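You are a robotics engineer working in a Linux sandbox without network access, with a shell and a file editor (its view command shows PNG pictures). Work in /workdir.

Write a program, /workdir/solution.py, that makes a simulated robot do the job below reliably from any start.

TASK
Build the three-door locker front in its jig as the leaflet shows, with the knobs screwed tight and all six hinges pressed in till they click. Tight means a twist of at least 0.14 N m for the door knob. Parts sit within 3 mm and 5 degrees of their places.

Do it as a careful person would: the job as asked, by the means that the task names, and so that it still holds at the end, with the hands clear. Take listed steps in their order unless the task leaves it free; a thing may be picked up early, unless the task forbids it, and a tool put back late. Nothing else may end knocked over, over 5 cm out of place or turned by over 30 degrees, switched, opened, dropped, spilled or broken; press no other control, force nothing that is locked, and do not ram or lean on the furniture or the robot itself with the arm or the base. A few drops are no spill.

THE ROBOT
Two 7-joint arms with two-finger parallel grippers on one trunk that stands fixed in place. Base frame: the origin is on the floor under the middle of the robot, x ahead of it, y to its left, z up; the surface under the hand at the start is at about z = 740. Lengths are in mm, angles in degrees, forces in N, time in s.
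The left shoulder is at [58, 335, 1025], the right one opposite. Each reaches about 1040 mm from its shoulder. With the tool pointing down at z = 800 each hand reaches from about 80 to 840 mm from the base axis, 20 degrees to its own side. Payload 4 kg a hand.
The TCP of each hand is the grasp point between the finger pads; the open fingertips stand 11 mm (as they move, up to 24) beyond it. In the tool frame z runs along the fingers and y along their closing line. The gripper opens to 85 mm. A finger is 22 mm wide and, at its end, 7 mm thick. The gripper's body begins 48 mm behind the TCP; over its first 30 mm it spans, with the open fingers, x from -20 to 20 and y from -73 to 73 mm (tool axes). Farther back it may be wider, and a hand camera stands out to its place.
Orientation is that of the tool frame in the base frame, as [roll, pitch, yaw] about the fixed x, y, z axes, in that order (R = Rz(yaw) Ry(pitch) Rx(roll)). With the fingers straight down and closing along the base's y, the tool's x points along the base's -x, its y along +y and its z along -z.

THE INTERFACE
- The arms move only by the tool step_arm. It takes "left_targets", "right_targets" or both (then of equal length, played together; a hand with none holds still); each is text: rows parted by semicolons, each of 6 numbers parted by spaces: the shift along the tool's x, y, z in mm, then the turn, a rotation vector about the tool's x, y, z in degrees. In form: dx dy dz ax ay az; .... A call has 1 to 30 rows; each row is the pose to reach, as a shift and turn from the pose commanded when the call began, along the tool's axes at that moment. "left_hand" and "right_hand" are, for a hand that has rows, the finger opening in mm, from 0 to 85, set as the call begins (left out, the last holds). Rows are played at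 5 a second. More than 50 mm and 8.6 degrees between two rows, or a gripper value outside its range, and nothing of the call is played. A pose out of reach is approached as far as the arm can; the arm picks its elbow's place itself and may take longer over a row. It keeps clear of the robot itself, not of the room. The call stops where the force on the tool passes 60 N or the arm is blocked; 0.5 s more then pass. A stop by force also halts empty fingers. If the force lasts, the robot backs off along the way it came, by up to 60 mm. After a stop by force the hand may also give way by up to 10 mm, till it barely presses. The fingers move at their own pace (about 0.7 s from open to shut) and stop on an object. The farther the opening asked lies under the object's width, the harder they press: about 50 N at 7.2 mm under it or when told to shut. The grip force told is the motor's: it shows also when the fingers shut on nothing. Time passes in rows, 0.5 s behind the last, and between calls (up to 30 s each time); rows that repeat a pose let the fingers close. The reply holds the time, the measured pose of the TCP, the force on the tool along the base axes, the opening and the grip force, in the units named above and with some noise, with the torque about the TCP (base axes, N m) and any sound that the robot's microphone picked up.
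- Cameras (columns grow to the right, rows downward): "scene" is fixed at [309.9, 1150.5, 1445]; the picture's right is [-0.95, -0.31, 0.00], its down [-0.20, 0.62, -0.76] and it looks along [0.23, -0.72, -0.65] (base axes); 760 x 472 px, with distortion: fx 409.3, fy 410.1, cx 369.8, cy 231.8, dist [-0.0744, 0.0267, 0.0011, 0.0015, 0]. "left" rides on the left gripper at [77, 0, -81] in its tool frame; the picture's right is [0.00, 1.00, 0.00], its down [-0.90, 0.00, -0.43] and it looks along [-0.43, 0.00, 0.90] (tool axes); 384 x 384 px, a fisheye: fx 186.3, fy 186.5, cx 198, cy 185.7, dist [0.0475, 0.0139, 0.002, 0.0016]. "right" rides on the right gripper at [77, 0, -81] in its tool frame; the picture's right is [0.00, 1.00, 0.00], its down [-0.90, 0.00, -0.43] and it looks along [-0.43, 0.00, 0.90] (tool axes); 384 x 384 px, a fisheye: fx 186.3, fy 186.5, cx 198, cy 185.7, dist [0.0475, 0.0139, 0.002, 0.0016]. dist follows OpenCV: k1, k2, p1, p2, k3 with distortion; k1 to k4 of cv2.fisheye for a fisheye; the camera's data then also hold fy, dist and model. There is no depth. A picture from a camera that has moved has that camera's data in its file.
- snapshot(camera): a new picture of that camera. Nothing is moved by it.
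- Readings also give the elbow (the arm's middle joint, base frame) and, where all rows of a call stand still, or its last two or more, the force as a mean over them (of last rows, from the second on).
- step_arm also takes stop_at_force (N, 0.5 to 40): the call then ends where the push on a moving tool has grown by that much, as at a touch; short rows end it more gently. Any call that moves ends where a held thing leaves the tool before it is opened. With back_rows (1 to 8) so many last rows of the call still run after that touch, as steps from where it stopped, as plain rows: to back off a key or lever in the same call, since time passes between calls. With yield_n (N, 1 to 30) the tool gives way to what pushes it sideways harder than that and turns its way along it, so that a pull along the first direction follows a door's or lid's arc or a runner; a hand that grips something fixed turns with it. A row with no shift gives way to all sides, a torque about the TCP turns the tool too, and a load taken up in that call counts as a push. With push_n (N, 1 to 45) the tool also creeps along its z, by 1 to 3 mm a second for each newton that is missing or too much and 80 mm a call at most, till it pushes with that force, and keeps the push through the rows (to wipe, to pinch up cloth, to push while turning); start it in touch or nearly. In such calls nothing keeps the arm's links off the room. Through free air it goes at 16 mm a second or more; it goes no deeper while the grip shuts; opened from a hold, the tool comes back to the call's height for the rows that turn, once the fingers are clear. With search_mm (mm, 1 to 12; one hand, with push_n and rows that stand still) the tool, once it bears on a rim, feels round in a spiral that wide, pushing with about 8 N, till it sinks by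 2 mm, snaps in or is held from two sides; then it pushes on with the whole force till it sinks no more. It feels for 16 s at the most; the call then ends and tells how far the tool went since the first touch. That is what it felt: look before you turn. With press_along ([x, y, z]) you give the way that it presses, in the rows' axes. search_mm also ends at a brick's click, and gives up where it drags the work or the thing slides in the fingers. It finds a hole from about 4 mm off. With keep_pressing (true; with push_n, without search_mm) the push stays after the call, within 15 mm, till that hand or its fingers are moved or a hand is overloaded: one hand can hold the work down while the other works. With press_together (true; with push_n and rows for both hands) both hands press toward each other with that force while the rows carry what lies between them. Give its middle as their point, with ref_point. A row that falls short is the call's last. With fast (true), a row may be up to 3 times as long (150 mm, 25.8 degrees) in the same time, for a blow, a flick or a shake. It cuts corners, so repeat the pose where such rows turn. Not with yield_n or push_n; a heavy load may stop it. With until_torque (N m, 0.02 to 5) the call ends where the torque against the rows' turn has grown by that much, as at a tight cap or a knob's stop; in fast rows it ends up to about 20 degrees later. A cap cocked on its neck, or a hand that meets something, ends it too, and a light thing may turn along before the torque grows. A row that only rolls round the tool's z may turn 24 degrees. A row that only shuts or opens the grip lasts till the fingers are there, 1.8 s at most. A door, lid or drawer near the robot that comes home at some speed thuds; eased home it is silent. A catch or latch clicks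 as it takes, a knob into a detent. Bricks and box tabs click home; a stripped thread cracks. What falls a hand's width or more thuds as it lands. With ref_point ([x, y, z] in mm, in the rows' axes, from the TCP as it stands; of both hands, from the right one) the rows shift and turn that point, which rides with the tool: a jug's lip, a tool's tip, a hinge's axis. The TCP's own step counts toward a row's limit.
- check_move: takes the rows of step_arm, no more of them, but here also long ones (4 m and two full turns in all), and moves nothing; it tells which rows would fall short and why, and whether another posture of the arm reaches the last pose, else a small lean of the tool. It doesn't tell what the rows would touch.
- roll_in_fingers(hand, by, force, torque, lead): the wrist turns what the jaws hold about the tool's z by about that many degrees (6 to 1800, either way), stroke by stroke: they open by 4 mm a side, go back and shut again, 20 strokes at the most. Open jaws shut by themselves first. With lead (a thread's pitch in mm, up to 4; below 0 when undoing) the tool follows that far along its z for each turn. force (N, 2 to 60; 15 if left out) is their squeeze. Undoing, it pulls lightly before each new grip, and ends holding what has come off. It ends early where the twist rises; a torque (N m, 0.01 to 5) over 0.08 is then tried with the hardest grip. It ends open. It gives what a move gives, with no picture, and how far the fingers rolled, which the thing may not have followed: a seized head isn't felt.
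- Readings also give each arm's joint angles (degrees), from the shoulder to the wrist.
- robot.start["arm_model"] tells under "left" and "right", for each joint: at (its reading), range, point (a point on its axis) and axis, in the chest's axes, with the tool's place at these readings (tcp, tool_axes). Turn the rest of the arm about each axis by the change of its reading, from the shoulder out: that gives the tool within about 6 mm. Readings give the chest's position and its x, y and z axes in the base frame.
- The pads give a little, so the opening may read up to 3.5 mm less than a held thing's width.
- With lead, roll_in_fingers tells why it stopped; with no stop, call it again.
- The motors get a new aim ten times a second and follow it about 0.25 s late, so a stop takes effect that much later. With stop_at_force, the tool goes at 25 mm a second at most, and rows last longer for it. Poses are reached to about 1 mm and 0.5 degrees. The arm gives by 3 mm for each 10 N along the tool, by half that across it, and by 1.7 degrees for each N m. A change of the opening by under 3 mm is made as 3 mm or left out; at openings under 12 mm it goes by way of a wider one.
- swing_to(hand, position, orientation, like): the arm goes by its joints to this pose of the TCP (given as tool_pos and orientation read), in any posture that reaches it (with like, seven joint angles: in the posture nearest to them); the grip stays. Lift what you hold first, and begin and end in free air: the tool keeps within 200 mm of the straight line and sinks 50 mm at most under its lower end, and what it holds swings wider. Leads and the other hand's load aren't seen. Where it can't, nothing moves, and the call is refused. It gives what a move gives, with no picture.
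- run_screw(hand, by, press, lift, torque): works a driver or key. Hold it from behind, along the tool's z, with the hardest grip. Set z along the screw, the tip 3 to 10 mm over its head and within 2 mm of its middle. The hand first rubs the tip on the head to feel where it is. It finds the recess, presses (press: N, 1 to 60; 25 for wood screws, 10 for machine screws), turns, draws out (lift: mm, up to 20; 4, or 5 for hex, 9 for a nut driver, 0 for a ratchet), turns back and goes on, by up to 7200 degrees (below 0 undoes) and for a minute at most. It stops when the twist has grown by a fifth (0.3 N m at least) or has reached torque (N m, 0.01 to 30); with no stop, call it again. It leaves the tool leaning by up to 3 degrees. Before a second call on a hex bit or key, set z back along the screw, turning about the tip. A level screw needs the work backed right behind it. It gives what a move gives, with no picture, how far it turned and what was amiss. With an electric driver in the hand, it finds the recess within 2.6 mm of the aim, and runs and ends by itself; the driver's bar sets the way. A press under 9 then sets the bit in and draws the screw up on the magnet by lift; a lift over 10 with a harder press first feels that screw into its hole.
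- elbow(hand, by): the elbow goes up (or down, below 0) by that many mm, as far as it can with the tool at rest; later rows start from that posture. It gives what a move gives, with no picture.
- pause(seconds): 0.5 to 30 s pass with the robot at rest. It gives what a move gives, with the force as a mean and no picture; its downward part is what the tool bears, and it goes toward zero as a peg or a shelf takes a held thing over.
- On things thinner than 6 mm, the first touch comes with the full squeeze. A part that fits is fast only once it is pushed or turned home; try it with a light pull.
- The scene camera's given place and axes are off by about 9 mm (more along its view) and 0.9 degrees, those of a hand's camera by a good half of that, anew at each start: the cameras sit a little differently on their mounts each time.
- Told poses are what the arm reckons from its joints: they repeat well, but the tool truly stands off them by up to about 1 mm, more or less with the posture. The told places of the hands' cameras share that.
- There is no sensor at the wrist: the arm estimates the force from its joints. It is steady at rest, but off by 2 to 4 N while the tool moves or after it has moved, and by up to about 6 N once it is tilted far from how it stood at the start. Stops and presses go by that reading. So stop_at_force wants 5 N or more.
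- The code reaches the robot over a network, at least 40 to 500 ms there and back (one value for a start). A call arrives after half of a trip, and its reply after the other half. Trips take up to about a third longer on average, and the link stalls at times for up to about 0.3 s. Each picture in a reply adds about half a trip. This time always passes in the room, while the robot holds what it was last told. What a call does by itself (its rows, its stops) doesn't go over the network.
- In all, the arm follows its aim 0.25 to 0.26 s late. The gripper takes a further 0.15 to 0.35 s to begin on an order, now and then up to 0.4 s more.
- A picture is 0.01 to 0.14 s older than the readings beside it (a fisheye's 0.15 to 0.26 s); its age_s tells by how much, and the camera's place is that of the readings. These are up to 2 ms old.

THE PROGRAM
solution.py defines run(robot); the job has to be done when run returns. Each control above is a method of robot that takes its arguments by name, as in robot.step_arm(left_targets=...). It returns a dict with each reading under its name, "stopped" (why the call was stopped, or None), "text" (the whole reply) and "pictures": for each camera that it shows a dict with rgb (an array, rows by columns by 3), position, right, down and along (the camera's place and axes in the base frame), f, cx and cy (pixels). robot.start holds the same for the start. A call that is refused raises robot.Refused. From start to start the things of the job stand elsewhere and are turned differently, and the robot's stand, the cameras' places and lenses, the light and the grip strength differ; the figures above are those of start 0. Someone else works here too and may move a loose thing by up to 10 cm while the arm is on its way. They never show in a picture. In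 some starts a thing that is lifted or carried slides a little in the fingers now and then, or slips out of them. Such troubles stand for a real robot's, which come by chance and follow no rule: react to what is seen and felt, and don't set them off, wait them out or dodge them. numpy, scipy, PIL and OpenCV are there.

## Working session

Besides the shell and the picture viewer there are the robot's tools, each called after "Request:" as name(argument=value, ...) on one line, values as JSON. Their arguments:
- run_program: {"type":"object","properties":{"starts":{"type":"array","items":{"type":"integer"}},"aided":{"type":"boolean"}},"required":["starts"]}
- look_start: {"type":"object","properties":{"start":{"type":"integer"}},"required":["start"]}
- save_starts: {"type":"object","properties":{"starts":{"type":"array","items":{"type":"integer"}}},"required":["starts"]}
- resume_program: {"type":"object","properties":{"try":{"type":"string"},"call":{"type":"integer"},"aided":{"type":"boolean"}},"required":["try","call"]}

Start 0 reads:
t: 0.0
left_tool_pos: [480.1, 255.2, 1059.0]
left_orientation: [179.9, -0.1, -179.8]
left_wrist_force: [0.0, 0.0, 0.0]
left_moment: [0.0, 0.0, 0.0]
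left_width: 85.1
left_grasp_force: 0.0
left_joint angles: [-27.3, 26.1, -58.1, 83.2, 22.1, 83.1, 149.0]
left_elbow: [216.0, 419.9, 1405.1]
right_tool_pos: [502.1, -209.6, 1019.1]
right_orientation: [179.9, 0.1, 179.9]
right_wrist_force: [0.0, 0.0, 0.0]
right_moment: [0.0, 0.0, 0.0]
right_width: 85.1
right_grasp_force: 0.0
right_joint angles: [-19.5, 32.6, -58.3, 83.1, 27.8, 79.5, 140.3]
right_elbow: [267.0, -412.0, 1381.8]
chest position: [-0.2, -0.1, 1024.8]
chest axes: [[1.0, 0.0004, 0.0], [-0.0004, 1.0, 0.0], [0.0, 0.0, 1.0]]
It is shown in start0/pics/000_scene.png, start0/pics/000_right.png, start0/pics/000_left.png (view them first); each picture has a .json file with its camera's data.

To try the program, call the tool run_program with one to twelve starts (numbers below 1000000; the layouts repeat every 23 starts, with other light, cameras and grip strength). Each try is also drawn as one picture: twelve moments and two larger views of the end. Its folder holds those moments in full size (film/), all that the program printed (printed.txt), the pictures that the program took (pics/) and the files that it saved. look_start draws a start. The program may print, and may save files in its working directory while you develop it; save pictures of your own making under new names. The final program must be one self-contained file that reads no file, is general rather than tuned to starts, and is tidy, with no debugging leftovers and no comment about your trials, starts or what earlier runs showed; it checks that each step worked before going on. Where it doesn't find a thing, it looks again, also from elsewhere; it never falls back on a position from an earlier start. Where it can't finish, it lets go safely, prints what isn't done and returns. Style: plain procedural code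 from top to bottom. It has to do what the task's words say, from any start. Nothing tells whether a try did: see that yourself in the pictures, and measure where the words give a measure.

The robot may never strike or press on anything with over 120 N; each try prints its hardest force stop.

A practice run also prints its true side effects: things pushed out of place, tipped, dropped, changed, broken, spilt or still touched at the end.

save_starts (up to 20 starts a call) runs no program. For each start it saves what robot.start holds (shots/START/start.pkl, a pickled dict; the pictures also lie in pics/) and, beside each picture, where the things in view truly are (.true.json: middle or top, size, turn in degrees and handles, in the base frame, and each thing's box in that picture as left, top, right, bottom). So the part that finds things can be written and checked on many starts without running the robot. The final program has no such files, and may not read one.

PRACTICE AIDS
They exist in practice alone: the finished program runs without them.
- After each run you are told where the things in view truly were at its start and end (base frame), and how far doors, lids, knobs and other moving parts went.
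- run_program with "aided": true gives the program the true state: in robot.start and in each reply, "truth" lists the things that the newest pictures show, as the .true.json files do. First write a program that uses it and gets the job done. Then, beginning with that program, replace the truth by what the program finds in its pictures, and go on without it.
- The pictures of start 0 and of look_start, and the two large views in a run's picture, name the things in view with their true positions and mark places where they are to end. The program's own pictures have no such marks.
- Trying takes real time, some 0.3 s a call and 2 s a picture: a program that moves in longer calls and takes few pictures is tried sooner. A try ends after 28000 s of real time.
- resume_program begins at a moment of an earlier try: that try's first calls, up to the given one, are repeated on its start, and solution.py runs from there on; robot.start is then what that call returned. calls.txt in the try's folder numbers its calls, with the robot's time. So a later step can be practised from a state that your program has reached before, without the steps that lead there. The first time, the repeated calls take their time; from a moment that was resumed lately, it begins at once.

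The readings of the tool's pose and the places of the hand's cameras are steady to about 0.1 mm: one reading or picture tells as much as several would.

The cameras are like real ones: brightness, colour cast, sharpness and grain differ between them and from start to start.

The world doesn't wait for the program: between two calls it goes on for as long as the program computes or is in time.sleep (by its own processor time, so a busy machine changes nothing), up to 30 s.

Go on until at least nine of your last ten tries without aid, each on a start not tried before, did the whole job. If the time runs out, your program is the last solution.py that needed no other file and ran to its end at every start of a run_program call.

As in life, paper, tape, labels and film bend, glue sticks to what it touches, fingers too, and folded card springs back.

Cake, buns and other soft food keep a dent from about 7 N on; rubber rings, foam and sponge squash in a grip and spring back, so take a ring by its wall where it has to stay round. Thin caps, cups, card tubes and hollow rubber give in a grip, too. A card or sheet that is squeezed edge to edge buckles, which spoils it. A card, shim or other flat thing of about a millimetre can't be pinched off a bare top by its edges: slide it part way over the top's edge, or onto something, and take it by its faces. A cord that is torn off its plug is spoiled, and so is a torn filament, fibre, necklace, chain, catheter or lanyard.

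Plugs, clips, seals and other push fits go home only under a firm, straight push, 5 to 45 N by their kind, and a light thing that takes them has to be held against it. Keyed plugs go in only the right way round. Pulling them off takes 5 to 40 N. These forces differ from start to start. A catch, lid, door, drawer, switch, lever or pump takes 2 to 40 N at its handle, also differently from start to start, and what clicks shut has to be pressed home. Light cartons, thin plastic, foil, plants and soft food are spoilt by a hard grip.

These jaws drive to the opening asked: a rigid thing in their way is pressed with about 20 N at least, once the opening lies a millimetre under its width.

```bash
cd /workdir; ls -laR . | head -50; cat start0/pics/*.json; nproc; free -g; python3 -c "import cv2, numpy, scipy; print(cv2.__version__, numpy.__version__, scipy.__version__)"
```

```text
.:
total 16
drwxr-xr-x  4 agent agent 4096 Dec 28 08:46 .
drwxr-xr-x 22 root  root  4096 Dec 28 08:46 ..
drwxr-xr-x  2 agent agent 4096 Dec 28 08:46 pics
drwxr-xr-x  3 agent agent 4096 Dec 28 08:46 start0

./pics:
total 8
drwxr-xr-x 2 agent agent 4096 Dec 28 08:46 .
drwxr-xr-x 4 agent agent 4096 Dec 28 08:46 ..

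./start0:
total 12
drwxr-xr-x 3 agent agent 4096 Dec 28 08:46 .
drwxr-xr-x 4 agent agent 4096 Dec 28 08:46 ..
drwxr-xr-x 2 agent agent 4096 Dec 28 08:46 pics

./start0/pics:
total 1088
drwxr-xr-x 2 agent agent   4096 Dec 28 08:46 .
drwxr-xr-x 3 agent agent   4096 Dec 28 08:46 ..
-rw-r--r-- 1 agent agent    267 Jan  1  1970 000_left.json
-rw-r--r-- 1 agent agent 231577 Jan  1  1970 000_left.png
-rw-r--r-- 1 agent agent    268 Jan  1  1970 000_right.json
-rw-r--r-- 1 agent agent 227695 Jan  1  1970 000_right.png
-rw-r--r-- 1 agent agent    275 Jan  1  1970 000_scene.json
-rw-r--r-- 1 agent agent 627451 Jan  1  1970 000_scene.png
{"position": [403.3, 254.7, 1142.0], "right": [-0.0025, 1.0, 0.0026], "down": [0.9046, 0.0011, 0.4264], "along": [0.4264, 0.0035, -0.9046], "f": 186.3, "cx": 198.0, "cy": 185.7, "fy": 186.5, "dist": [0.0475, 0.0139, 0.002, 0.0016], "model": "fisheye", "age_s": 0.184}{"position": [424.8, -208.8, 1100.1], "right": [0.0014, 1.0, 0.0019], "down": [0.9024, -0.0021, 0.4308], "along": [0.4309, 0.0011, -0.9024], "f": 186.3, "cx": 198.0, "cy": 185.7, "fy": 186.5, "dist": [0.0475, 0.0139, 0.002, 0.0016], "model": "fisheye", "age_s": 0.214}{"position": [309.9, 1150.5, 1445.0], "right": [-0.9518, -0.3066, 0.0], "down": [-0.1994, 0.6191, -0.7596], "along": [0.2329, -0.723, -0.6504], "f": 409.3, "cx": 369.8, "cy": 231.8, "fy": 410.1, "dist": [-0.0744, 0.0267, 0.0011, 0.0015, 0], "model": "radial", "age_s": 0.078}2
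               total        used        free      shared  buff/cache   available
Mem:               3           0           3           0           0           3
Swap:              0           0           0
4.12.0 2.3.5 1.16.1
```

View /workdir/start0/pics/000_scene.png

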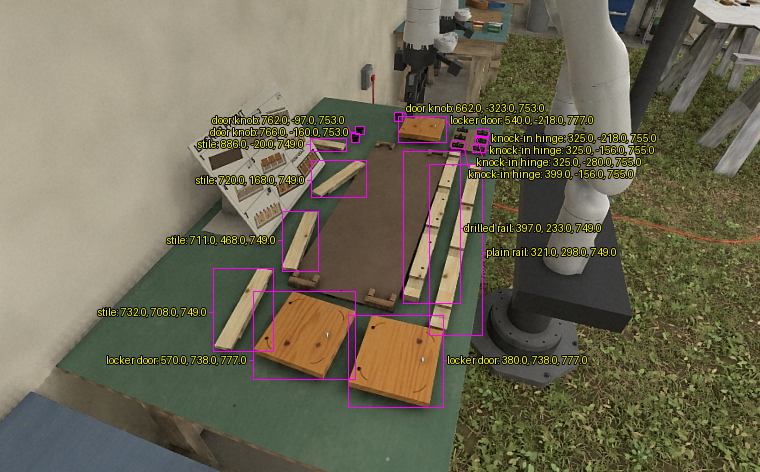

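View /workdir/start0/pics/000_right.png

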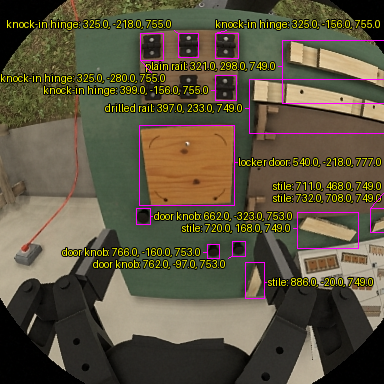

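View /workdir/start0/pics/000_left.png

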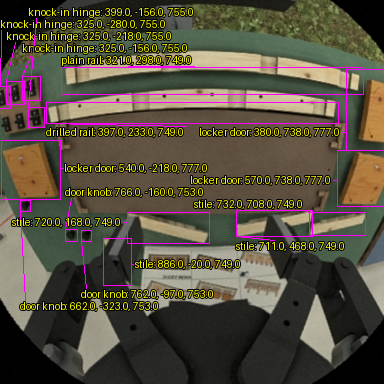

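Request:
save_starts(starts=[0,1,2,3,4,5,6,7,8,9,10,11,12,13,14,15,16,17,18,19])

```text
shots/0: start.pkl, pics/000_scene.true.json, pics/000_right.true.json, pics/000_left.true.json
shots/1: start.pkl, pics/000_scene.true.json, pics/000_right.true.json, pics/000_left.true.json
shots/2: start.pkl, pics/000_scene.true.json, pics/000_right.true.json, pics/000_left.true.json
shots/3: start.pkl, pics/000_scene.true.json, pics/000_right.true.json, pics/000_left.true.json
shots/4: start.pkl, pics/000_scene.true.json, pics/000_right.true.json, pics/000_left.true.json
shots/5: start.pkl, pics/000_scene.true.json, pics/000_right.true.json, pics/000_left.true.json
shots/6: start.pkl, pics/000_scene.true.json, pics/000_right.true.json, pics/000_left.true.json
shots/7: start.pkl, pics/000_scene.true.json, pics/000_right.true.json, pics/000_left.true.json
shots/8: start.pkl, pics/000_scene.true.json, pics/000_right.true.json, pics/000_left.true.json
shots/9: start.pkl, pics/000_scene.true.json, pics/000_right.true.json, pics/000_left.true.json
shots/10: start.pkl, pics/000_scene.true.json, pics/000_right.true.json, pics/000_left.true.json
shots/11: start.pkl, pics/000_scene.true.json, pics/000_right.true.json, pics/000_left.true.json
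shots/12: start.pkl, pics/000_scene.true.json, pics/000_right.true.json, pics/000_left.true.json
shots/13: start.pkl, pics/000_scene.true.json, pics/000_right.true.json, pics/000_left.true.json
shots/14: start.pkl, pics/000_scene.true.json, pics/000_right.true.json, pics/000_left.true.json
shots/15: start.pkl, pics/000_scene.true.json, pics/000_right.true.json, pics/000_left.true.json
shots/16: start.pkl, pics/000_scene.true.json, pics/000_right.true.json, pics/000_left.true.json
shots/17: start.pkl, pics/000_scene.true.json, pics/000_right.true.json, pics/000_left.true.json
shots/18: start.pkl, pics/000_scene.true.json, pics/000_right.true.json, pics/000_left.true.json
shots/19: start.pkl, pics/000_scene.true.json, pics/000_right.true.json, pics/000_left.true.json
```

Request:
look_start(start=1)

```text
t: 0.0
left_tool_pos: [483.1, 248.5, 1037.2]
left_orientation: [180.0, 0.0, -180.0]
left_wrist_force: [0.0, 0.0, 0.0]
left_moment: [0.0, 0.0, 0.0]
left_width: 85.2
left_grasp_force: 0.0
left_joint angles: [-8.9, 19.9, -27.8, 86.4, 9.4, 76.1, 160.3]
left_elbow: [198.2, 358.0, 1421.0]
right_tool_pos: [447.8, -105.7, 1068.9]
right_orientation: [-180.0, 0.0, 179.9]
right_wrist_force: [0.0, 0.0, 0.0]
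right_moment: [0.0, 0.0, 0.0]
right_width: 85.2
right_grasp_force: 0.1
right_joint angles: [10.7, 21.5, -28.9, 78.4, 10.3, 82.7, 140.7]
right_elbow: [210.0, -308.1, 1417.0]
chest position: [0.2, -0.1, 1024.9]
chest axes: [[1.0, 0.0, 0.0], [0.0, 1.0, 0.0], [0.0, 0.0, 1.0]]
pictures: runs/002_start1/pics/000_scene.png, runs/002_start1/pics/000_right.png, runs/002_start1/pics/000_left.png
```

```bash
cd /workdir; ls shots/0 shots/0/pics; cat shots/0/pics/000_scene.true.json; echo; python3 -c "
import pickle
s=pickle.load(open('shots/0/start.pkl','rb'))
for k,v in s.items():
    if k=='pictures':
        for c,p in v.items(): print(c,{a:(b if a!='rgb' else b.shape) for a,b in p.items()})
    else: print(k,repr(v))
"
```

```text
shots/0:
pics
start.pkl

shots/0/pics:
000_left.json
000_left.png
000_left.true.json
000_right.json
000_right.png
000_right.true.json
000_scene.json
000_scene.png
000_scene.true.json
{"time_s": 0.0, "things": [{"name": "plain rail", "centre": [321.0, 298.0, 749.0], "size": [674.0, 36.0, 18.0], "yaw": -90.0, "tilt": 0, "foot_top_z": [740.0, 758.0], "box": [429, 164, 482, 335]}, {"name": "drilled rail", "centre": [397.0, 233.0, 749.0], "size": [674.0, 36.0, 18.0], "yaw": -90.0, "tilt": 0, "foot_top_z": [740.0, 758.0], "box": [403, 151, 460, 303]}, {"name": "stile", "centre": [732.0, 708.0, 749.0], "size": [36.0, 222.0, 18.0], "yaw": -174.0, "tilt": 0, "foot_top_z": [740.0, 758.0], "box": [213, 268, 273, 351]}, {"name": "stile", "centre": [711.0, 468.0, 749.0], "size": [36.0, 222.0, 18.0], "yaw": 10.0, "tilt": 0, "foot_top_z": [740.0, 758.0], "box": [282, 211, 318, 271]}, {"name": "stile", "centre": [720.0, 168.0, 749.0], "size": [36.0, 222.0, 18.0], "yaw": -18.0, "tilt": 0, "foot_top_z": [740.0, 758.0], "box": [311, 160, 366, 197]}, {"name": "stile",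 "centre": [886.0, -20.0, 749.0], "size": [36.0, 222.0, 18.0], "yaw": 89.0, "tilt": 0, "foot_top_z": [740.0, 758.0], "box": [310, 138, 346, 151]}, {"name": "locker door", "centre": [380.0, 738.0, 777.0], "size": [157.0, 147.0, 29.0], "yaw": -88.0, "tilt": 0, "foot_top_z": [762.0, 791.0], "box": [348, 315, 443, 407]}, {"name": "locker door", "centre": [570.0, 738.0, 777.0], "size": [157.0, 147.0, 29.0], "yaw": -93.0, "tilt": 0, "foot_top_z": [762.0, 791.0], "box": [253, 291, 355, 379]}, {"name": "locker door", "centre": [540.0, -218.0, 777.0], "size": [157.0, 147.0, 29.0], "yaw": -88.0, "tilt": 0, "foot_top_z": [762.0, 791.0], "box": [398, 116, 446, 142]}, {"name": "door knob", "centre": [766.0, -160.0, 753.0], "size": [30.0, 30.0, 26.0], "yaw": -52.0, "tilt": 0, "foot_top_z": [740.0, 766.0], "box": [355, 126, 364, 134]}, {"name": "door knob", "centre": [762.0, -97.0, 753.0], "size": [30.0, 30.0, 26.0], "yaw": -121.0, "tilt": 0, "foot_top_z": [740.0, 766.0], "box": [351, 133, 359, 142]}, {"name": "door knob", "centre": [662.0, -323.0, 753.0], "size": [30.0, 30.0, 26.0], "yaw": -86.0, "tilt": 0, "foot_top_z": [740.0, 766.0], "box": [394, 112, 402, 121]}, {"name": "knock-in hinge", "centre": [325.0, -156.0, 755.0], "size": [32.0, 42.0, 19.0], "yaw": -90.0, "tilt": 0, "foot_top_z": [745.0, 764.0], "box": [472, 144, 485, 152]}, {"name": "knock-in hinge", "centre": [325.0, -218.0, 755.0], "size": [32.0, 42.0, 19.0], "yaw": -90.0, "tilt": 0, "foot_top_z": [745.0, 764.0], "box": [475, 136, 487, 144]}, {"name": "knock-in hinge", "centre": [325.0, -280.0, 755.0], "size": [32.0, 42.0, 19.0], "yaw": -90.0, "tilt": 0, "foot_top_z": [745.0, 764.0], "box": [476, 129, 488, 137]}, {"name": "knock-in hinge", "centre": [399.0, -156.0, 755.0], "size": [32.0, 42.0, 19.0], "yaw": -90.0, "tilt":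 0, "foot_top_z": [745.0, 764.0], "box": [451, 141, 464, 148]}]}
stopped None
text 't: 0.0\nleft_tool_pos: [480.1, 255.2, 1059.0]\nleft_orientation: [179.9, -0.1, -179.8]\nleft_wrist_force: [0.0, 0.0, 0.0]\nleft_moment: [0.0, 0.0, 0.0]\nleft_width: 85.1\nleft_grasp_force: 0.0\nleft_joint angles: [-27.3, 26.1, -58.1, 83.2, 22.1, 83.1, 149.0]\nleft_elbow: [216.0, 419.9, 1405.1]\nright_tool_pos: [502.1, -209.6, 1019.1]\nright_orientation: [179.9, 0.1, 179.9]\nright_wrist_force: [0.0, 0.0, 0.0]\nright_moment: [0.0, 0.0, 0.0]\nright_width: 85.1\nright_grasp_force: 0.0\nright_joint angles: [-19.5, 32.6, -58.3, 83.1, 27.8, 79.5, 140.3]\nright_elbow: [267.0, -412.0, 1381.8]\nchest position: [-0.2, -0.1, 1024.8]\nchest axes: [[1.0, 0.0004, 0.0], [-0.0004, 1.0, 0.0], [0.0, 0.0, 1.0]]'
t 0.0
left_tool_pos [480.1, 255.2, 1059.0]
left_orientation [179.9, -0.1, -179.8]
left_wrist_force [0.0, 0.0, 0.0]
left_moment [0.0, 0.0, 0.0]
left_width 85.1
left_grasp_force 0.0
left_joint angles [-27.3, 26.1, -58.1, 83.2, 22.1, 83.1, 149.0]
left_elbow [216.0, 419.9, 1405.1]
right_tool_pos [502.1, -209.6, 1019.1]
right_orientation [179.9, 0.1, 179.9]
right_wrist_force [0.0, 0.0, 0.0]
right_moment [0.0, 0.0, 0.0]
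right_width 85.1
right_grasp_force 0.0
right_joint angles [-19.5, 32.6, -58.3, 83.1, 27.8, 79.5, 140.3]
right_elbow [267.0, -412.0, 1381.8]
chest position [-0.2, -0.1, 1024.8]
chest axes [[1.0, 0.0004, 0.0], [-0.0004, 1.0, 0.0], [0.0, 0.0, 1.0]]
scene {'position': array([ 309.9, 1150.5, 1445. ]), 'right': array([-0.9518, -0.3066,  0.    ]), 'down': array([-0.1994,  0.6191, -0.7596]), 'along': array([ 0.2329, -0.723 , -0.6504]), 'f': 409.3, 'cx': 369.8, 'cy': 231.8, 'fy': 410.1, 'dist': array([-0.0744,  0.0267,  0.0011,  0.0015,  0.    ]), 'model': 'radial', 'age_s': 0.078, 'rgb': (472, 760, 3)}
right {'position': array([ 424.8, -208.8, 1100.1]), 'right': array([0.0014, 1.    , 0.0019]), 'down': array([ 0.9024, -0.0021,  0.4308]), 'along': array([ 0.4309,  0.0011, -0.9024]), 'f': 186.3, 'cx': 198.0, 'cy': 185.7, 'fy': 186.5, 'dist': array([0.0475, 0.0139, 0.002 , 0.0016]), 'model': 'fisheye', 'age_s': 0.214, 'rgb': (384, 384, 3)}
left {'position': array([ 403.3,  254.7, 1142. ]), 'right': array([-0.0025,  1.    ,  0.0026]), 'down': array([0.9046, 0.0011, 0.4264]), 'along': array([ 0.4264,  0.0035, -0.9046]), 'f': 186.3, 'cx': 198.0, 'cy': 185.7, 'fy': 186.5, 'dist': array([0.0475, 0.0139, 0.002 , 0.0016]), 'model': 'fisheye', 'age_s': 0.184, 'rgb': (384, 384, 3)}
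arm_model {'left': {'at': [-27.28, 26.07, -58.1, 83.18, 22.1, 83.07, 148.98], 'range': [[-175.0, 175.0], [-126.0, 126.0], [-175.0, 175.0], [2.0, 145.0], [-175.0, 175.0], [-117.0, 117.0], [-175.0, 175.0]], 'point': [[60.0, 330.0, -128.4], [57.5, 334.8, 0.0], [136.8, 382.8, 189.0], [216.2, 420.0, 380.3], [390.9, 308.6, 356.9], [481.0, 254.5, 343.8], [480.5, 254.7, 176.3]], 'axis': [[0.0, 0.0, -1.0], [-0.4583, 0.8888, 0.0], [0.3906, 0.2014, 0.8983], [0.4356, 0.8192, -0.3731], [0.8516, -0.5093, -0.1239], [0.5133, 0.8582, 0.0003], [-0.0026, 0.0019, -1.0]], 'slides': [False, False, False, False, False, False, False], 'tcp': [480.1, 254.9, 34.3], 'tool_axes': [[-1.0, -0.0024, 0.0026], [-0.0024, 1.0, 0.0019], [-0.0026, 0.0019, -1.0]]}, 'right': {'at': [-19.52, 32.59, -58.25, 83.07, 27.78, 79.5, 140.34], 'range': [[-175.0, 175.0], [-126.0, 126.0], [-175.0, 175.0], [2.0, 145.0], [-175.0, 175.0], [-117.0, 117.0], [-175.0, 175.0]], 'point': [[60.0, -330.0, -128.4], [58.2, -335.1, 0.0], [162.9, -379.0, 177.2], [266.5, -412.1, 357.4], [421.4, -276.8, 322.9], [501.6, -210.3, 303.8], [501.8, -209.9, 136.4]], 'axis': [[0.0, 0.0, 1.0], [0.3342, 0.9425, 0.0], [-0.5077, 0.18, -0.8425], [-0.4994, 0.7354, 0.4581], [-0.7582, -0.6268, 0.1797], [-0.6372, 0.7707, -0.0004], [-0.0023, -0.0013, 1.0]], 'slides': [False, False, False, False, False, False, False], 'tcp': [502.2, -209.7, -5.7], 'tool_axes': [[-1.0, 0.0013, -0.0023], [0.0013, 1.0, 0.0013], [0.0023, 0.0013, -1.0]]}}
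```

View /workdir/runs/002_start1/pics/000_scene.png

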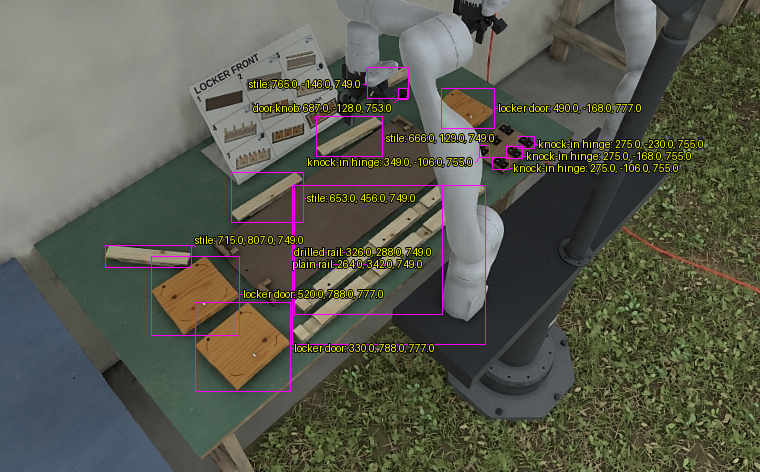

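```bash
cd /workdir; cat > tab.py <<'E'
import json,glob,pickle
for s in range(20):
    seen={}
    for c in ['scene','left','right']:
        for t in json.load(open(f'shots/{s}/pics/000_{c}.true.json'))['things']:
            seen[(t['name'],tuple(t['centre']))]=t
    st=pickle.load(open(f'shots/{s}/start.pkl','rb'))
    print('==',s,st['pictures']['scene']['position'],st['left_tool_pos'],st['right_tool_pos'],st['chest position'])
    by={}
    for (n,c),t in seen.items(): by.setdefault(n,[]).append((int(c[0]),int(c[1]),int(c[2]),int(t['yaw'])))
    for n in sorted(by): print('  ',n,sorted(by[n]))
    ex=set(k for t in seen.values() for k in t)-{'name','centre','size','yaw','tilt','foot_top_z','box'}
    if ex: print(ex)
    print('   sizes',set((t['name'],tuple(t['size'])) for t in seen.values())) if s<3 else None
E
python3 tab.py
```

```text
== 0 [ 309.9 1150.5 1445. ] [480.1, 255.2, 1059.0] [502.1, -209.6, 1019.1] [-0.2, -0.1, 1024.8]
   door knob [(662, -323, 753, -86), (762, -97, 753, -121), (766, -160, 753, -52)]
   drilled rail [(397, 233, 749, -90)]
   knock-in hinge [(325, -280, 755, -90), (325, -218, 755, -90), (325, -156, 755, -90), (399, -156, 755, -90)]
   locker door [(380, 738, 777, -88), (540, -218, 777, -88), (570, 738, 777, -93)]
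   plain rail [(321, 298, 749, -90)]
   stile [(711, 468, 749, 10), (720, 168, 749, -18), (732, 708, 749, -174), (886, -20, 749, 89)]
   sizes {('drilled rail', (674.0, 36.0, 18.0)), ('door knob', (30.0, 30.0, 26.0)), ('knock-in hinge', (32.0, 42.0, 19.0)), ('locker door', (157.0, 147.0, 29.0)), ('stile', (36.0, 222.0, 18.0)), ('plain rail', (674.0, 36.0, 18.0))}
== 1 [-320.  1017.7 2023.5] [483.1, 248.5, 1037.2] [447.8, -105.7, 1068.9] [0.2, -0.1, 1024.9]
   door knob [(607, -154, 753, -78), (661, -234, 753, -122), (687, -128, 753, -57)]
   drilled rail [(326, 288, 749, -89)]
   knock-in hinge [(275, -230, 755, -90), (275, -168, 755, -90), (275, -106, 755, -90), (349, -106, 755, -90)]
   locker door [(330, 788, 777, -88), (490, -168, 777, -88), (520, 788, 777, -93)]
   plain rail [(264, 342, 749, -90)]
   stile [(653, 456, 749, -3), (666, 129, 749, -6), (715, 807, 749, 129), (765, -146, 749, -5)]
   sizes {('drilled rail', (674.0, 36.0, 18.0)), ('door knob', (30.0, 30.0, 26.0)), ('knock-in hinge', (32.0, 42.0, 19.0)), ('locker door', (157.0, 147.0, 29.0)), ('stile', (36.0, 222.0, 18.0)), ('plain rail', (674.0, 36.0, 18.0))}
== 2 [  44.1 1090.7 1546.2] [512.3, 365.9, 983.4] [510.5, -186.4, 1013.6] [-0.1, -0.1, 1024.8]
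   door knob [(717, -273, 753, -101), (723, -167, 753, -94), (746, -82, 753, -105)]
   drilled rail [(436, 331, 749, -88)]
   knock-in hinge [(375, -230, 755, -90), (375, -168, 755, -90), (375, -106, 755, -90), (449, -106, 755, -90)]
   locker door [(430, 788, 777, -88), (590, -168, 777, -88), (620, 788, 777, -93)]
   plain rail [(366, 325, 749, -90)]
   stile [(753, 194, 749, 4), (764, 468, 749, 4), (815, -112, 749, -174), (890, 757, 749, -13)]
   sizes {('drilled rail', (674.0, 36.0, 18.0)), ('door knob', (30.0, 30.0, 26.0)), ('knock-in hinge', (32.0, 42.0, 19.0)), ('locker door', (157.0, 147.0, 29.0)), ('stile', (36.0, 222.0, 18.0)), ('plain rail', (674.0, 36.0, 18.0))}
== 3 [ 200.7 1037.4 1713. ] [502.7, 205.7, 1012.3] [519.9, -252.8, 1028.8] [-0.1, 0.1, 1024.8]
   door knob [(681, -224, 753, -163), (704, -50, 753, -106), (713, -152, 753, -94)]
   drilled rail [(376, 223, 749, 92)]
   knock-in hinge [(325, -280, 755, -90), (325, -218, 755, -90), (325, -156, 755, -90), (399, -156, 755, -90)]
   locker door [(380, 738, 777, -88), (540, -218, 777, -88), (570, 738, 777, -93)]
   plain rail [(300, 289, 749, -92)]
   stile [(706, 148, 749, 3), (716, 389, 749, 3), (806, 652, 749, -35), (817, -200, 749, -10)]
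== 4 [  25.5  337.3 2301.3] [537.5, 80.7, 1013.0] [529.0, -336.7, 997.3] [-0.1, -0.2, 1024.8]
   door knob [(726, -261, 753, 96), (758, -177, 753, -100), (768, -325, 753, 6)]
   drilled rail [(427, 146, 749, -87)]
   knock-in hinge [(375, -380, 755, -90), (375, -318, 755, -90), (375, -256, 755, -90), (449, -256, 755, -90)]
   locker door [(430, 638, 777, -88), (590, -318, 777, -88), (620, 638, 777, -93)]
   plain rail [(343, 185, 749, -91)]
   stile [(762, -21, 749, 0), (764, 330, 749, 12), (904, 558, 749, -65), (916, -260, 749, -123)]
== 5 [ -69.4 1093.1 1236.2] [527.8, 127.2, 986.4] [457.0, -294.6, 1076.9] [0.0, -0.2, 1024.8]
   door knob [(611, -219, 753, -78), (631, -358, 753, -109), (695, -222, 753, -75)]
   drilled rail [(324, 229, 749, -91)]
   knock-in hinge [(275, -330, 755, -90), (275, -268, 755, -90), (275, -206, 755, -90), (349, -206, 755, -90)]
   locker door [(330, 688, 777, -88), (490, -268, 777, -88), (520, 688, 777, -93)]
   plain rail [(256, 182, 749, -90)]
   stile [(674, 334, 749, -2), (678, 82, 749, 2), (741, -144, 749, -85), (757, 574, 749, -140)]
== 6 [ -41.1 1434.7 2288.3] [545.7, 406.7, 1035.1] [526.6, -133.2, 988.8] [-0.0, 0.1, 1024.6]
   door knob [(598, -240, 753, -97), (720, -39, 753, -86), (774, -86, 753, -113)]
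   drilled rail [(402, 367, 749, -88)]
   knock-in hinge [(375, -180, 755, -90), (375, -118, 755, -90), (375, -56, 755, -90), (449, -56, 755, -90)]
   locker door [(430, 838, 777, -88), (590, -118, 777, -88), (620, 838, 777, -93)]
   plain rail [(335, 394, 749, -90)]
   stile [(751, 864, 749, -32), (764, 216, 749, 14), (765, 511, 749, -7), (927, -3, 749, -69)]
== 7 [ 393.3 -537.4 1728.4] [484.8, 245.8, 1000.1] [419.6, -188.8, 1085.1] [-0.0, -0.1, 1024.7]
   door knob [(707, -148, 753, -89), (710, -310, 753, -66), (719, -213, 753, -92)]
   drilled rail [(438, 273, 749, 92)]
   knock-in hinge [(375, -280, 755, -90), (375, -218, 755, -90), (375, -156, 755, -90), (449, -156, 755, -90)]
   locker door [(430, 738, 777, -88), (590, -218, 777, -88), (620, 738, 777, -93)]
   plain rail [(358, 260, 749, -90)]
   stile [(747, 60, 749, 0), (753, 399, 749, -179), (816, 641, 749, 21), (838, -189, 749, 35)]
== 8 [ 143.5 1196.2 1499. ] [481.5, 252.4, 1056.9] [453.7, -75.3, 1069.9] [-0.0, -0.1, 1024.7]
   door knob [(656, -157, 753, -144), (660, -85, 753, 72), (669, -274, 753, -113)]
   drilled rail [(398, 309, 749, -90)]
   knock-in hinge [(325, -230, 755, -90), (325, -168, 755, -90), (325, -106, 755, -90), (399, -106, 755, -90)]
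   locker door [(380, 788, 777, -88), (540, -168, 777, -88), (570, 788, 777, -93)]
   plain rail [(302, 331, 749, 87)]
   stile [(705, 454, 749, 6), (726, 210, 749, -3), (773, -134, 749, 29), (792, 738, 749, 19)]
== 9 [ 141.2 1119.7 1517.3] [437.4, 141.8, 1047.9] [483.5, -248.7, 1027.6] [0.0, -0.1, 1024.8]
   door knob [(601, -314, 753, -95), (628, -152, 753, -74), (669, -246, 753, -115)]
   drilled rail [(332, 234, 749, -91)]
   knock-in hinge [(275, -280, 755, -90), (275, -218, 755, -90), (275, -156, 755, -90), (349, -156, 755, -90)]
   locker door [(330, 738, 777, -88), (490, -218, 777, -88), (520, 738, 777, -93)]
   plain rail [(242, 257, 749, -89)]
   stile [(665, 89, 749, 13), (668, 408, 749, -164), (756, 618, 749, -52), (791, -143, 749, 65)]
== 10 [ 107.  1129.3 1520.6] [452.2, 301.0, 1069.9] [441.8, -126.4, 1047.6] [-0.1, -0.1, 1024.8]
   door knob [(597, -56, 753, -88), (727, -158, 753, -102), (738, -61, 753, -71)]
   drilled rail [(448, 310, 749, -90)]
   knock-in hinge [(375, -230, 755, -90), (375, -168, 755, -90), (375, -106, 755, -90), (449, -106, 755, -90)]
   locker door [(430, 788, 777, -88), (590, -168, 777, -88), (620, 788, 777, -93)]
   plain rail [(364, 312, 749, -89)]
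   stile [(750, 430, 749, 3), (791, 147, 749, 2), (881, -114, 749, -171), (882, 662, 749, -90)]
== 11 [  75.5 1031.2 1614.8] [489.0, 238.1, 991.1] [429.1, -165.3, 1081.0] [0.0, -0.1, 1024.6]
   door knob [(722, -136, 753, -61), (732, -270, 753, -79), (776, -185, 753, -105)]
   drilled rail [(433, 232, 749, -92)]
   knock-in hinge [(375, -280, 755, -90), (375, -218, 755, -90), (375, -156, 755, -90), (449, -156, 755, -90)]
   locker door [(430, 738, 777, -88), (590, -218, 777, -88), (744, 696, 765, -113)]
   plain rail [(349, 297, 749, 93)]
   stile [(766, 374, 749, 11), (771, 120, 749, -5), (825, 661, 749, 171), (888, -154, 749, -35)]
== 12 [   42.3 -1069.   2234.3] [456.8, 54.6, 1002.2] [440.8, -318.2, 1073.8] [-0.0, -0.2, 1024.6]
   door knob [(649, -218, 753, -91), (653, -292, 753, -60), (749, -396, 753, -109)]
   drilled rail [(382, 144, 749, -91)]
   knock-in hinge [(325, -380, 755, -90), (325, -318, 755, -90), (325, -256, 755, -90), (399, -256, 755, -90)]
   locker door [(380, 638, 777, -88), (540, -318, 777, -88), (570, 638, 777, -93)]
   plain rail [(284, 121, 749, -90)]
   stile [(713, 27, 749, 1), (720, 303, 749, 5), (754, 565, 749, 180), (811, -171, 749, 103)]
== 13 [ 207.6 1495.  1665.1] [491.5, 232.3, 1063.7] [503.5, -206.4, 982.2] [0.1, 0.0, 1024.8]
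   door knob [(670, -335, 753, -85), (728, -156, 753, -90), (840, -62, 753, 179)]
   drilled rail [(432, 277, 749, -89)]
   knock-in hinge [(375, -280, 755, -90), (375, -218, 755, -90), (375, -156, 755, -90), (449, -156, 755, -90)]
   locker door [(430, 738, 777, -88), (590, -218, 777, -88), (620, 738, 777, -93)]
   plain rail [(364, 281, 749, -89)]
   stile [(766, 175, 749, -3), (772, 441, 749, -10), (815, -262, 749, 172), (820, 697, 749, -156)]
== 14 [ -138.8 -1001.4  2171. ] [437.1, 142.2, 1070.7] [504.8, -201.8, 983.1] [-0.1, -0.0, 1024.8]
   door knob [(673, -293, 753, -113), (697, -216, 753, -110), (708, -134, 753, -80)]
   drilled rail [(384, 208, 749, 89)]
   knock-in hinge [(325, -330, 755, -90), (325, -268, 755, -90), (325, -206, 755, -90), (399, -206, 755, -90)]
   locker door [(380, 688, 777, -88), (540, -268, 777, -88), (570, 688, 777, -93)]
   plain rail [(299, 214, 749, -91)]
   stile [(710, 97, 749, -2), (805, -208, 749, 21), (831, 651, 749, 56), (832, 513, 749, 104)]
== 15 [ 299.8 1520.7 1670.9] [442.1, 316.3, 1055.4] [432.1, -157.7, 1089.7] [0.0, -0.1, 1025.0]
   door knob [(739, -176, 753, -68), (747, -254, 753, -86), (751, -124, 753, -77)]
   drilled rail [(380, 319, 749, -88)]
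   knock-in hinge [(325, -230, 755, -90), (325, -168, 755, -90), (325, -106, 755, -90), (399, -106, 755, -90)]
   locker door [(380, 788, 777, -88), (540, -168, 777, -88), (570, 788, 777, -93)]
   plain rail [(290, 327, 749, -90)]
   stile [(722, 185, 749, -3), (730, 433, 749, -4), (769, 678, 749, -134), (814, -9, 749, 69)]
== 16 [ 164.4 1150.6 1465. ] [529.1, 125.1, 993.6] [479.6, -254.9, 1038.7] [-0.1, -0.0, 1024.7]
   door knob [(711, -340, 753, -112), (714, -168, 753, -65), (718, -259, 753, -45)]
   drilled rail [(434, 248, 749, -87)]
   knock-in hinge [(375, -330, 755, -90), (375, -268, 755, -90), (375, -206, 755, -90), (449, -206, 755, -90)]
   locker door [(430, 688, 777, -88), (590, -268, 777, -88), (620, 688, 777, -93)]
   plain rail [(349, 200, 749, -88)]
   stile [(765, 336, 749, -8), (781, 37, 749, 5), (811, 584, 749, 160), (829, -242, 749, -31)]
== 17 [  132.6 -1253.5  1999.5] [446.7, 107.3, 1083.1] [441.8, -316.8, 1061.1] [-0.2, -0.2, 1024.7]
   door knob [(734, -434, 753, -86), (750, -245, 753, 21), (766, -324, 753, -94)]
   drilled rail [(491, 120, 749, -88)]
   knock-in hinge [(425, -380, 755, -90), (425, -318, 755, -90), (425, -256, 755, -90), (499, -256, 755, -90)]
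   locker door [(480, 638, 777, -88), (640, -318, 777, -88), (670, 638, 777, -93)]
   plain rail [(419, 185, 749, -90)]
   stile [(845, -199, 749, 13), (855, 335, 749, -2), (890, 539, 749, -74), (973, -185, 749, -8)]
== 18 [  36.3 -275.  1777.9] [480.4, 254.5, 1083.0] [502.7, -206.2, 1015.8] [-0.0, 0.0, 1024.8]
   door knob [(651, -208, 753, -89), (661, -154, 753, -76), (662, -271, 753, -156)]
   drilled rail [(396, 241, 749, -90)]
   knock-in hinge [(325, -280, 755, -90), (325, -218, 755, -90), (325, -156, 755, -90), (399, -156, 755, -90)]
   locker door [(380, 738, 777, -88), (540, -218, 777, -88), (570, 738, 777, -93)]
   plain rail [(300, 299, 749, -88)]
   stile [(724, 107, 749, 2), (729, -210, 749, -175), (749, 379, 749, -6), (855, 659, 749, 18)]
== 19 [  31.5 1038.7 1550.7] [435.3, 147.6, 1050.7] [439.9, -134.2, 1057.4] [-0.1, -0.0, 1024.8]
   door knob [(651, -191, 753, 162), (656, -118, 753, -122), (685, -290, 753, -81)]
   drilled rail [(389, 244, 749, -87)]
   knock-in hinge [(325, -280, 755, -90), (325, -218, 755, -90), (325, -156, 755, -90), (399, -156, 755, -90)]
   locker door [(380, 738, 777, -88), (540, -218, 777, -88), (570, 738, 777, -93)]
   plain rail [(309, 225, 749, -92)]
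   stile [(724, 716, 749, -9), (729, 379, 749, -14), (744, 140, 749, -16), (788, -128, 749, -45)]
```

```bash
cd /workdir; python3 -c "
import cv2,numpy as np
ims=[cv2.resize(cv2.imread(f'shots/{s}/pics/000_scene.png'),(570,354)) for s in range(12)]
cv2.imwrite('m.png',np.vstack([np.hstack(ims[i:i+3]) for i in range(0,12,3)]))
"
```

```text
(no output)
```

View /workdir/m.png

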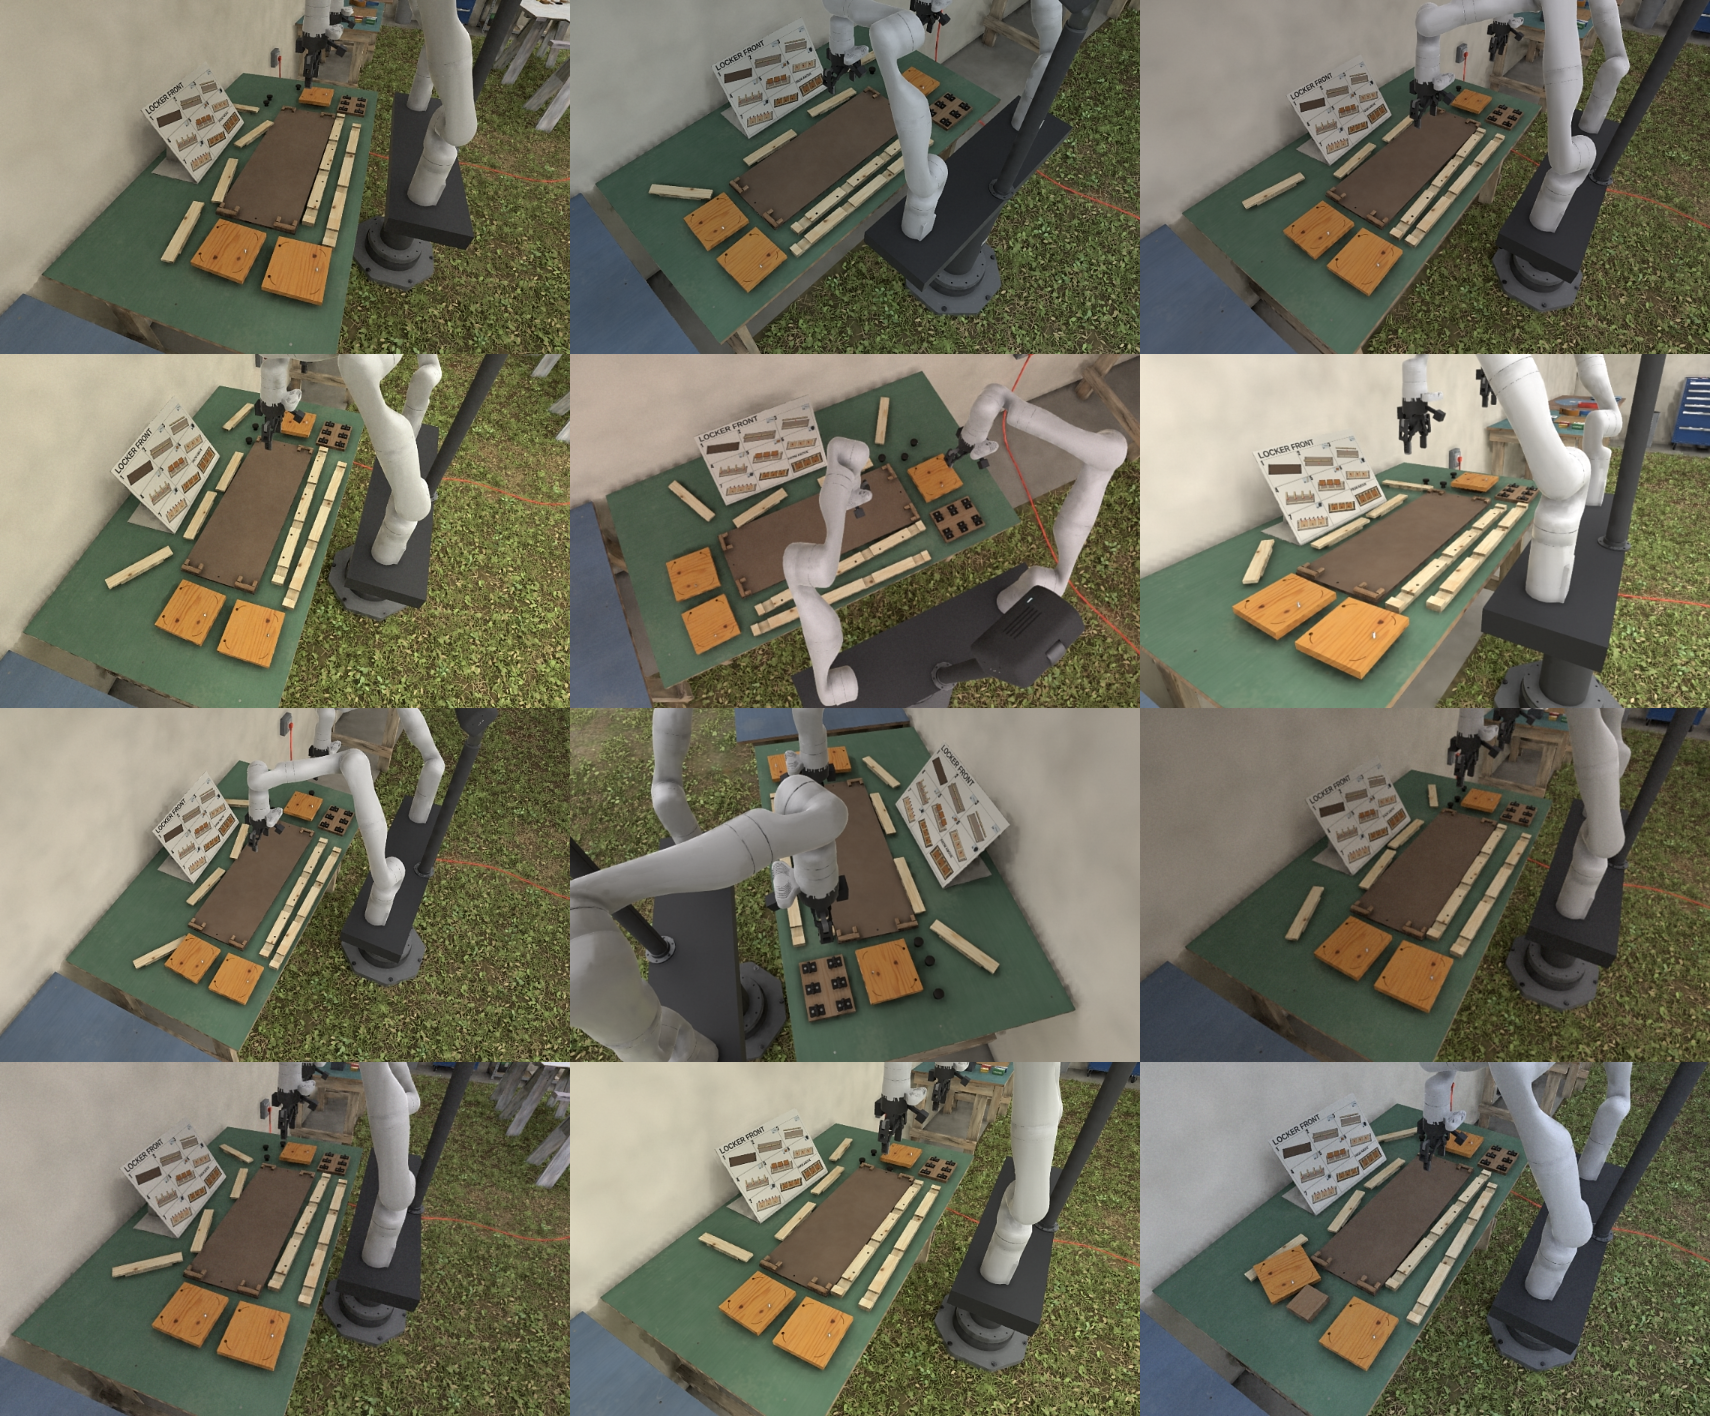

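Request:
save_starts(starts=[20,21,22,23,24,34,57,46])

```text
shots/20: start.pkl, pics/000_scene.true.json, pics/000_right.true.json, pics/000_left.true.json
shots/21: start.pkl, pics/000_scene.true.json, pics/000_right.true.json, pics/000_left.true.json
shots/22: start.pkl, pics/000_scene.true.json, pics/000_right.true.json, pics/000_left.true.json
shots/23: start.pkl, pics/000_scene.true.json, pics/000_right.true.json, pics/000_left.true.json
shots/24: start.pkl, pics/000_scene.true.json, pics/000_right.true.json, pics/000_left.true.json
shots/34: start.pkl, pics/000_scene.true.json, pics/000_right.true.json, pics/000_left.true.json
shots/57: start.pkl, pics/000_scene.true.json, pics/000_right.true.json, pics/000_left.true.json
shots/46: start.pkl, pics/000_scene.true.json, pics/000_right.true.json, pics/000_left.true.json
```

```bash
cd /workdir; cat > solution.py <<'E'
import numpy as np, pickle
from scipy.spatial.transform import Rotation as Rot

def pose(r, h):
    return np.array(r[h+'_tool_pos'], float), Rot.from_euler('xyz', r[h+'_orientation'], degrees=True)

def down(yaw=0, pitch=0):
    return Rot.from_euler('z', yaw, degrees=True)*Rot.from_euler('y', -pitch, degrees=True)*Rot.from_euler('xyz',[180,0,180],degrees=True)

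def run(robot):
    st = {'r': robot.start}
    def move(h, p, R, **kw):
        p0, R0 = pose(st['r'], h)
        d = R0.inv().apply(np.array(p)-p0); a = (R0.inv()*R).as_rotvec(degrees=True)
        n = int(max(1, np.ceil(np.linalg.norm(d)/40), np.ceil(np.linalg.norm(a)/8)))
        rows = ';'.join(' '.join('%.2f'%v for v in np.r_[d*k/n, a*k/n]) for k in range(1,n+1))
        st['r'] = robot.step_arm(**{h+'_targets': rows}, **kw)
        print(st['r']['text'], list(st['r']['pictures']))
        return st['r']
    def snap(c):
        robot.pause(seconds=0.5)
        r = robot.snapshot(camera=c)
        print(r.keys())
        return r
    print(robot.start.get('truth'))
    for p,pit in [([650,330,1000],20),([720,330,930],25),([740,230,930],25),([740,430,930],25),([760,230,880],20),([760,330,880],20),([760,430,880],20)]:
        move('left', p, down(0,pit)); snap('left')
E
```

```text
(no output)
```

Request:
run_program(starts=[0], aided=true)

```text
start 0: the program ran to its end; ended at 19 s after 21 calls; force stops 0; side effects: none; picture: runs/004_start0/film.png
truly, at the start (base frame, mm): plain rail middle [321.0, 298.0, 749.0], turned -90.0 degrees; drilled rail middle [397.0, 233.0, 749.0], turned -90.0 degrees; stile middle [732.0, 708.0, 749.0], turned -174.0 degrees; stile middle [711.0, 468.0, 749.0], turned 10.0 degrees; stile middle [720.0, 168.0, 749.0], turned -18.0 degrees; stile middle [886.0, -20.0, 749.0], turned 89.0 degrees; locker door middle [380.0, 738.0, 777.0], turned -88.0 degrees; locker door middle [570.0, 738.0, 777.0], turned -93.0 degrees; locker door middle [540.0, -218.0, 777.0], turned -88.0 degrees; door knob middle [766.0, -160.0, 753.0], turned -52.0 degrees; door knob middle [762.0, -97.0, 753.0], turned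 -121.0 degrees; door knob middle [662.0, -323.0, 753.0], turned -86.0 degrees; knock-in hinge middle [325.0, -156.0, 755.0], turned -90.0 degrees; knock-in hinge middle [325.0, -218.0, 755.0], turned -90.0 degrees; knock-in hinge middle [325.0, -280.0, 755.0], turned -90.0 degrees; knock-in hinge middle [399.0, -156.0, 755.0], turned -90.0 degrees
truly, at the end (base frame, mm): plain rail middle [321.0, 298.0, 749.0], turned -90.0 degrees; drilled rail middle [397.0, 233.0, 749.0], turned -90.0 degrees; stile middle [732.0, 708.0, 749.0], turned -174.0 degrees; stile middle [711.0, 468.0, 749.0], turned 10.0 degrees; stile middle [720.0, 168.0, 749.0], turned -18.0 degrees; stile middle [886.0, -20.0, 749.0], turned 89.0 degrees; locker door middle [380.0, 738.0, 777.0], turned -88.0 degrees; locker door middle [570.0, 738.0, 777.0], turned -93.0 degrees; locker door middle [540.0, -218.0, 777.0], turned -88.0 degrees; door knob middle [766.0, -160.0, 753.0], turned -52.0 degrees; door knob middle [762.0, -97.0, 753.0], turned -121.0 degrees; door knob middle [662.0, -323.0, 753.0], turned -86.0 degrees; knock-in hinge middle [325.0, -156.0, 755.0], turned -90.0 degrees; knock-in hinge middle [325.0, -218.0, 755.0], turned -90.0 degrees; knock-in hinge middle [325.0, -280.0, 755.0], turned -90.0 degrees; knock-in hinge middle [399.0, -156.0, 755.0], turned -90.0 degrees
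['stopped', 'text', 'taken', 'truth', 'pictures'])
t: 12.8
left_tool_pos: [761.6, 230.5, 880.2]
left_orientation: [179.8, 20.3, -179.6]
left_wrist_force: [1.6, -1.4, 0.6]
left_moment: [0.25, 0.48, 0.13]
left_width: 85.1
left_grasp_force: 0.2
left_joint angles: [-7.9, 55.2, -40.4, 64.7, 47.0, 54.4, 143.3]
left_elbow: [398.9, 384.1, 1268.0]
right_tool_pos: [502.2, -209.8, 1019.2]
right_orientation: [179.9, 0.1, 179.9]
right_wrist_force: [-0.4, 0.9, -0.5]
right_moment: [-0.19, -0.08, 0.04]
right_width: 85.1
right_grasp_force: 0.0
right_joint angles: [-19.5, 32.6, -58.2, 83.1, 27.8, 79.5, 140.4]
right_elbow: [267.0, -412.0, 1381.8]
left joints allow a turn about the tool's z of: [40.0, -360.0]
chest position: [-0.2, -0.1, 1024.8]
chest axes: [[1.0, 0.0, 0.0], [0.0, 1.0, 0.0], [0.0, 0.0, 1.0]] []
dict_keys(['stopped', 'text', 'taken', 'truth', 'pictures'])
t: 15.4
left_tool_pos: [759.9, 331.1, 879.5]
left_orientation: [180.0, 19.9, 179.9]
left_wrist_force: [0.6, -1.6, -0.6]
left_moment: [0.06, 0.15, 0.16]
left_width: 85.1
left_grasp_force: 0.1
left_joint angles: [-19.2, 55.0, -42.8, 66.9, 45.3, 52.8, 153.5]
left_elbow: [381.0, 449.1, 1270.1]
right_tool_pos: [502.2, -209.6, 1019.1]
right_orientation: [179.9, 0.1, -180.0]
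right_wrist_force: [-0.4, 0.8, -0.6]
right_moment: [-0.15, -0.07, 0.03]
right_width: 85.1
right_grasp_force: 0.1
right_joint angles: [-19.5, 32.6, -58.2, 83.0, 27.8, 79.5, 140.4]
right_elbow: [267.0, -412.0, 1381.8]
left joints allow a turn about the tool's z of: [30.0, -360.0]
chest position: [-0.2, -0.1, 1024.8]
chest axes: [[1.0, 0.0002, 0.0], [-0.0002, 1.0, 0.0], [0.0, 0.0, 1.0]] []
dict_keys(['stopped', 'text', 'taken', 'truth', 'pictures'])
t: 17.8
left_tool_pos: [759.9, 429.1, 879.3]
left_orientation: [-179.7, 19.8, 179.8]
left_wrist_force: [0.1, -2.4, 0.0]
left_moment: [0.32, 0.1, 0.21]
left_width: 85.1
left_grasp_force: 0.0
left_joint angles: [-28.9, 56.8, -45.4, 64.4, 43.6, 53.6, 164.7]
left_elbow: [362.1, 505.0, 1259.0]
right_tool_pos: [502.1, -209.9, 1019.2]
right_orientation: [179.9, 0.1, -180.0]
right_wrist_force: [-0.4, 0.7, -0.5]
right_moment: [-0.15, -0.08, 0.03]
right_width: 85.1
right_grasp_force: 0.0
right_joint angles: [-19.5, 32.6, -58.2, 83.1, 27.8, 79.5, 140.4]
right_elbow: [266.1, -412.1, 1382.1]
left joints allow a turn about the tool's z of: [20.0, -360.0]
chest position: [-0.2, -0.1, 1024.8]
chest axes: [[1.0, 0.0, 0.0], [0.0, 1.0, 0.0], [0.0, 0.0, 1.0]] []
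dict_keys(['stopped', 'text', 'taken', 'truth', 'pictures'])
```

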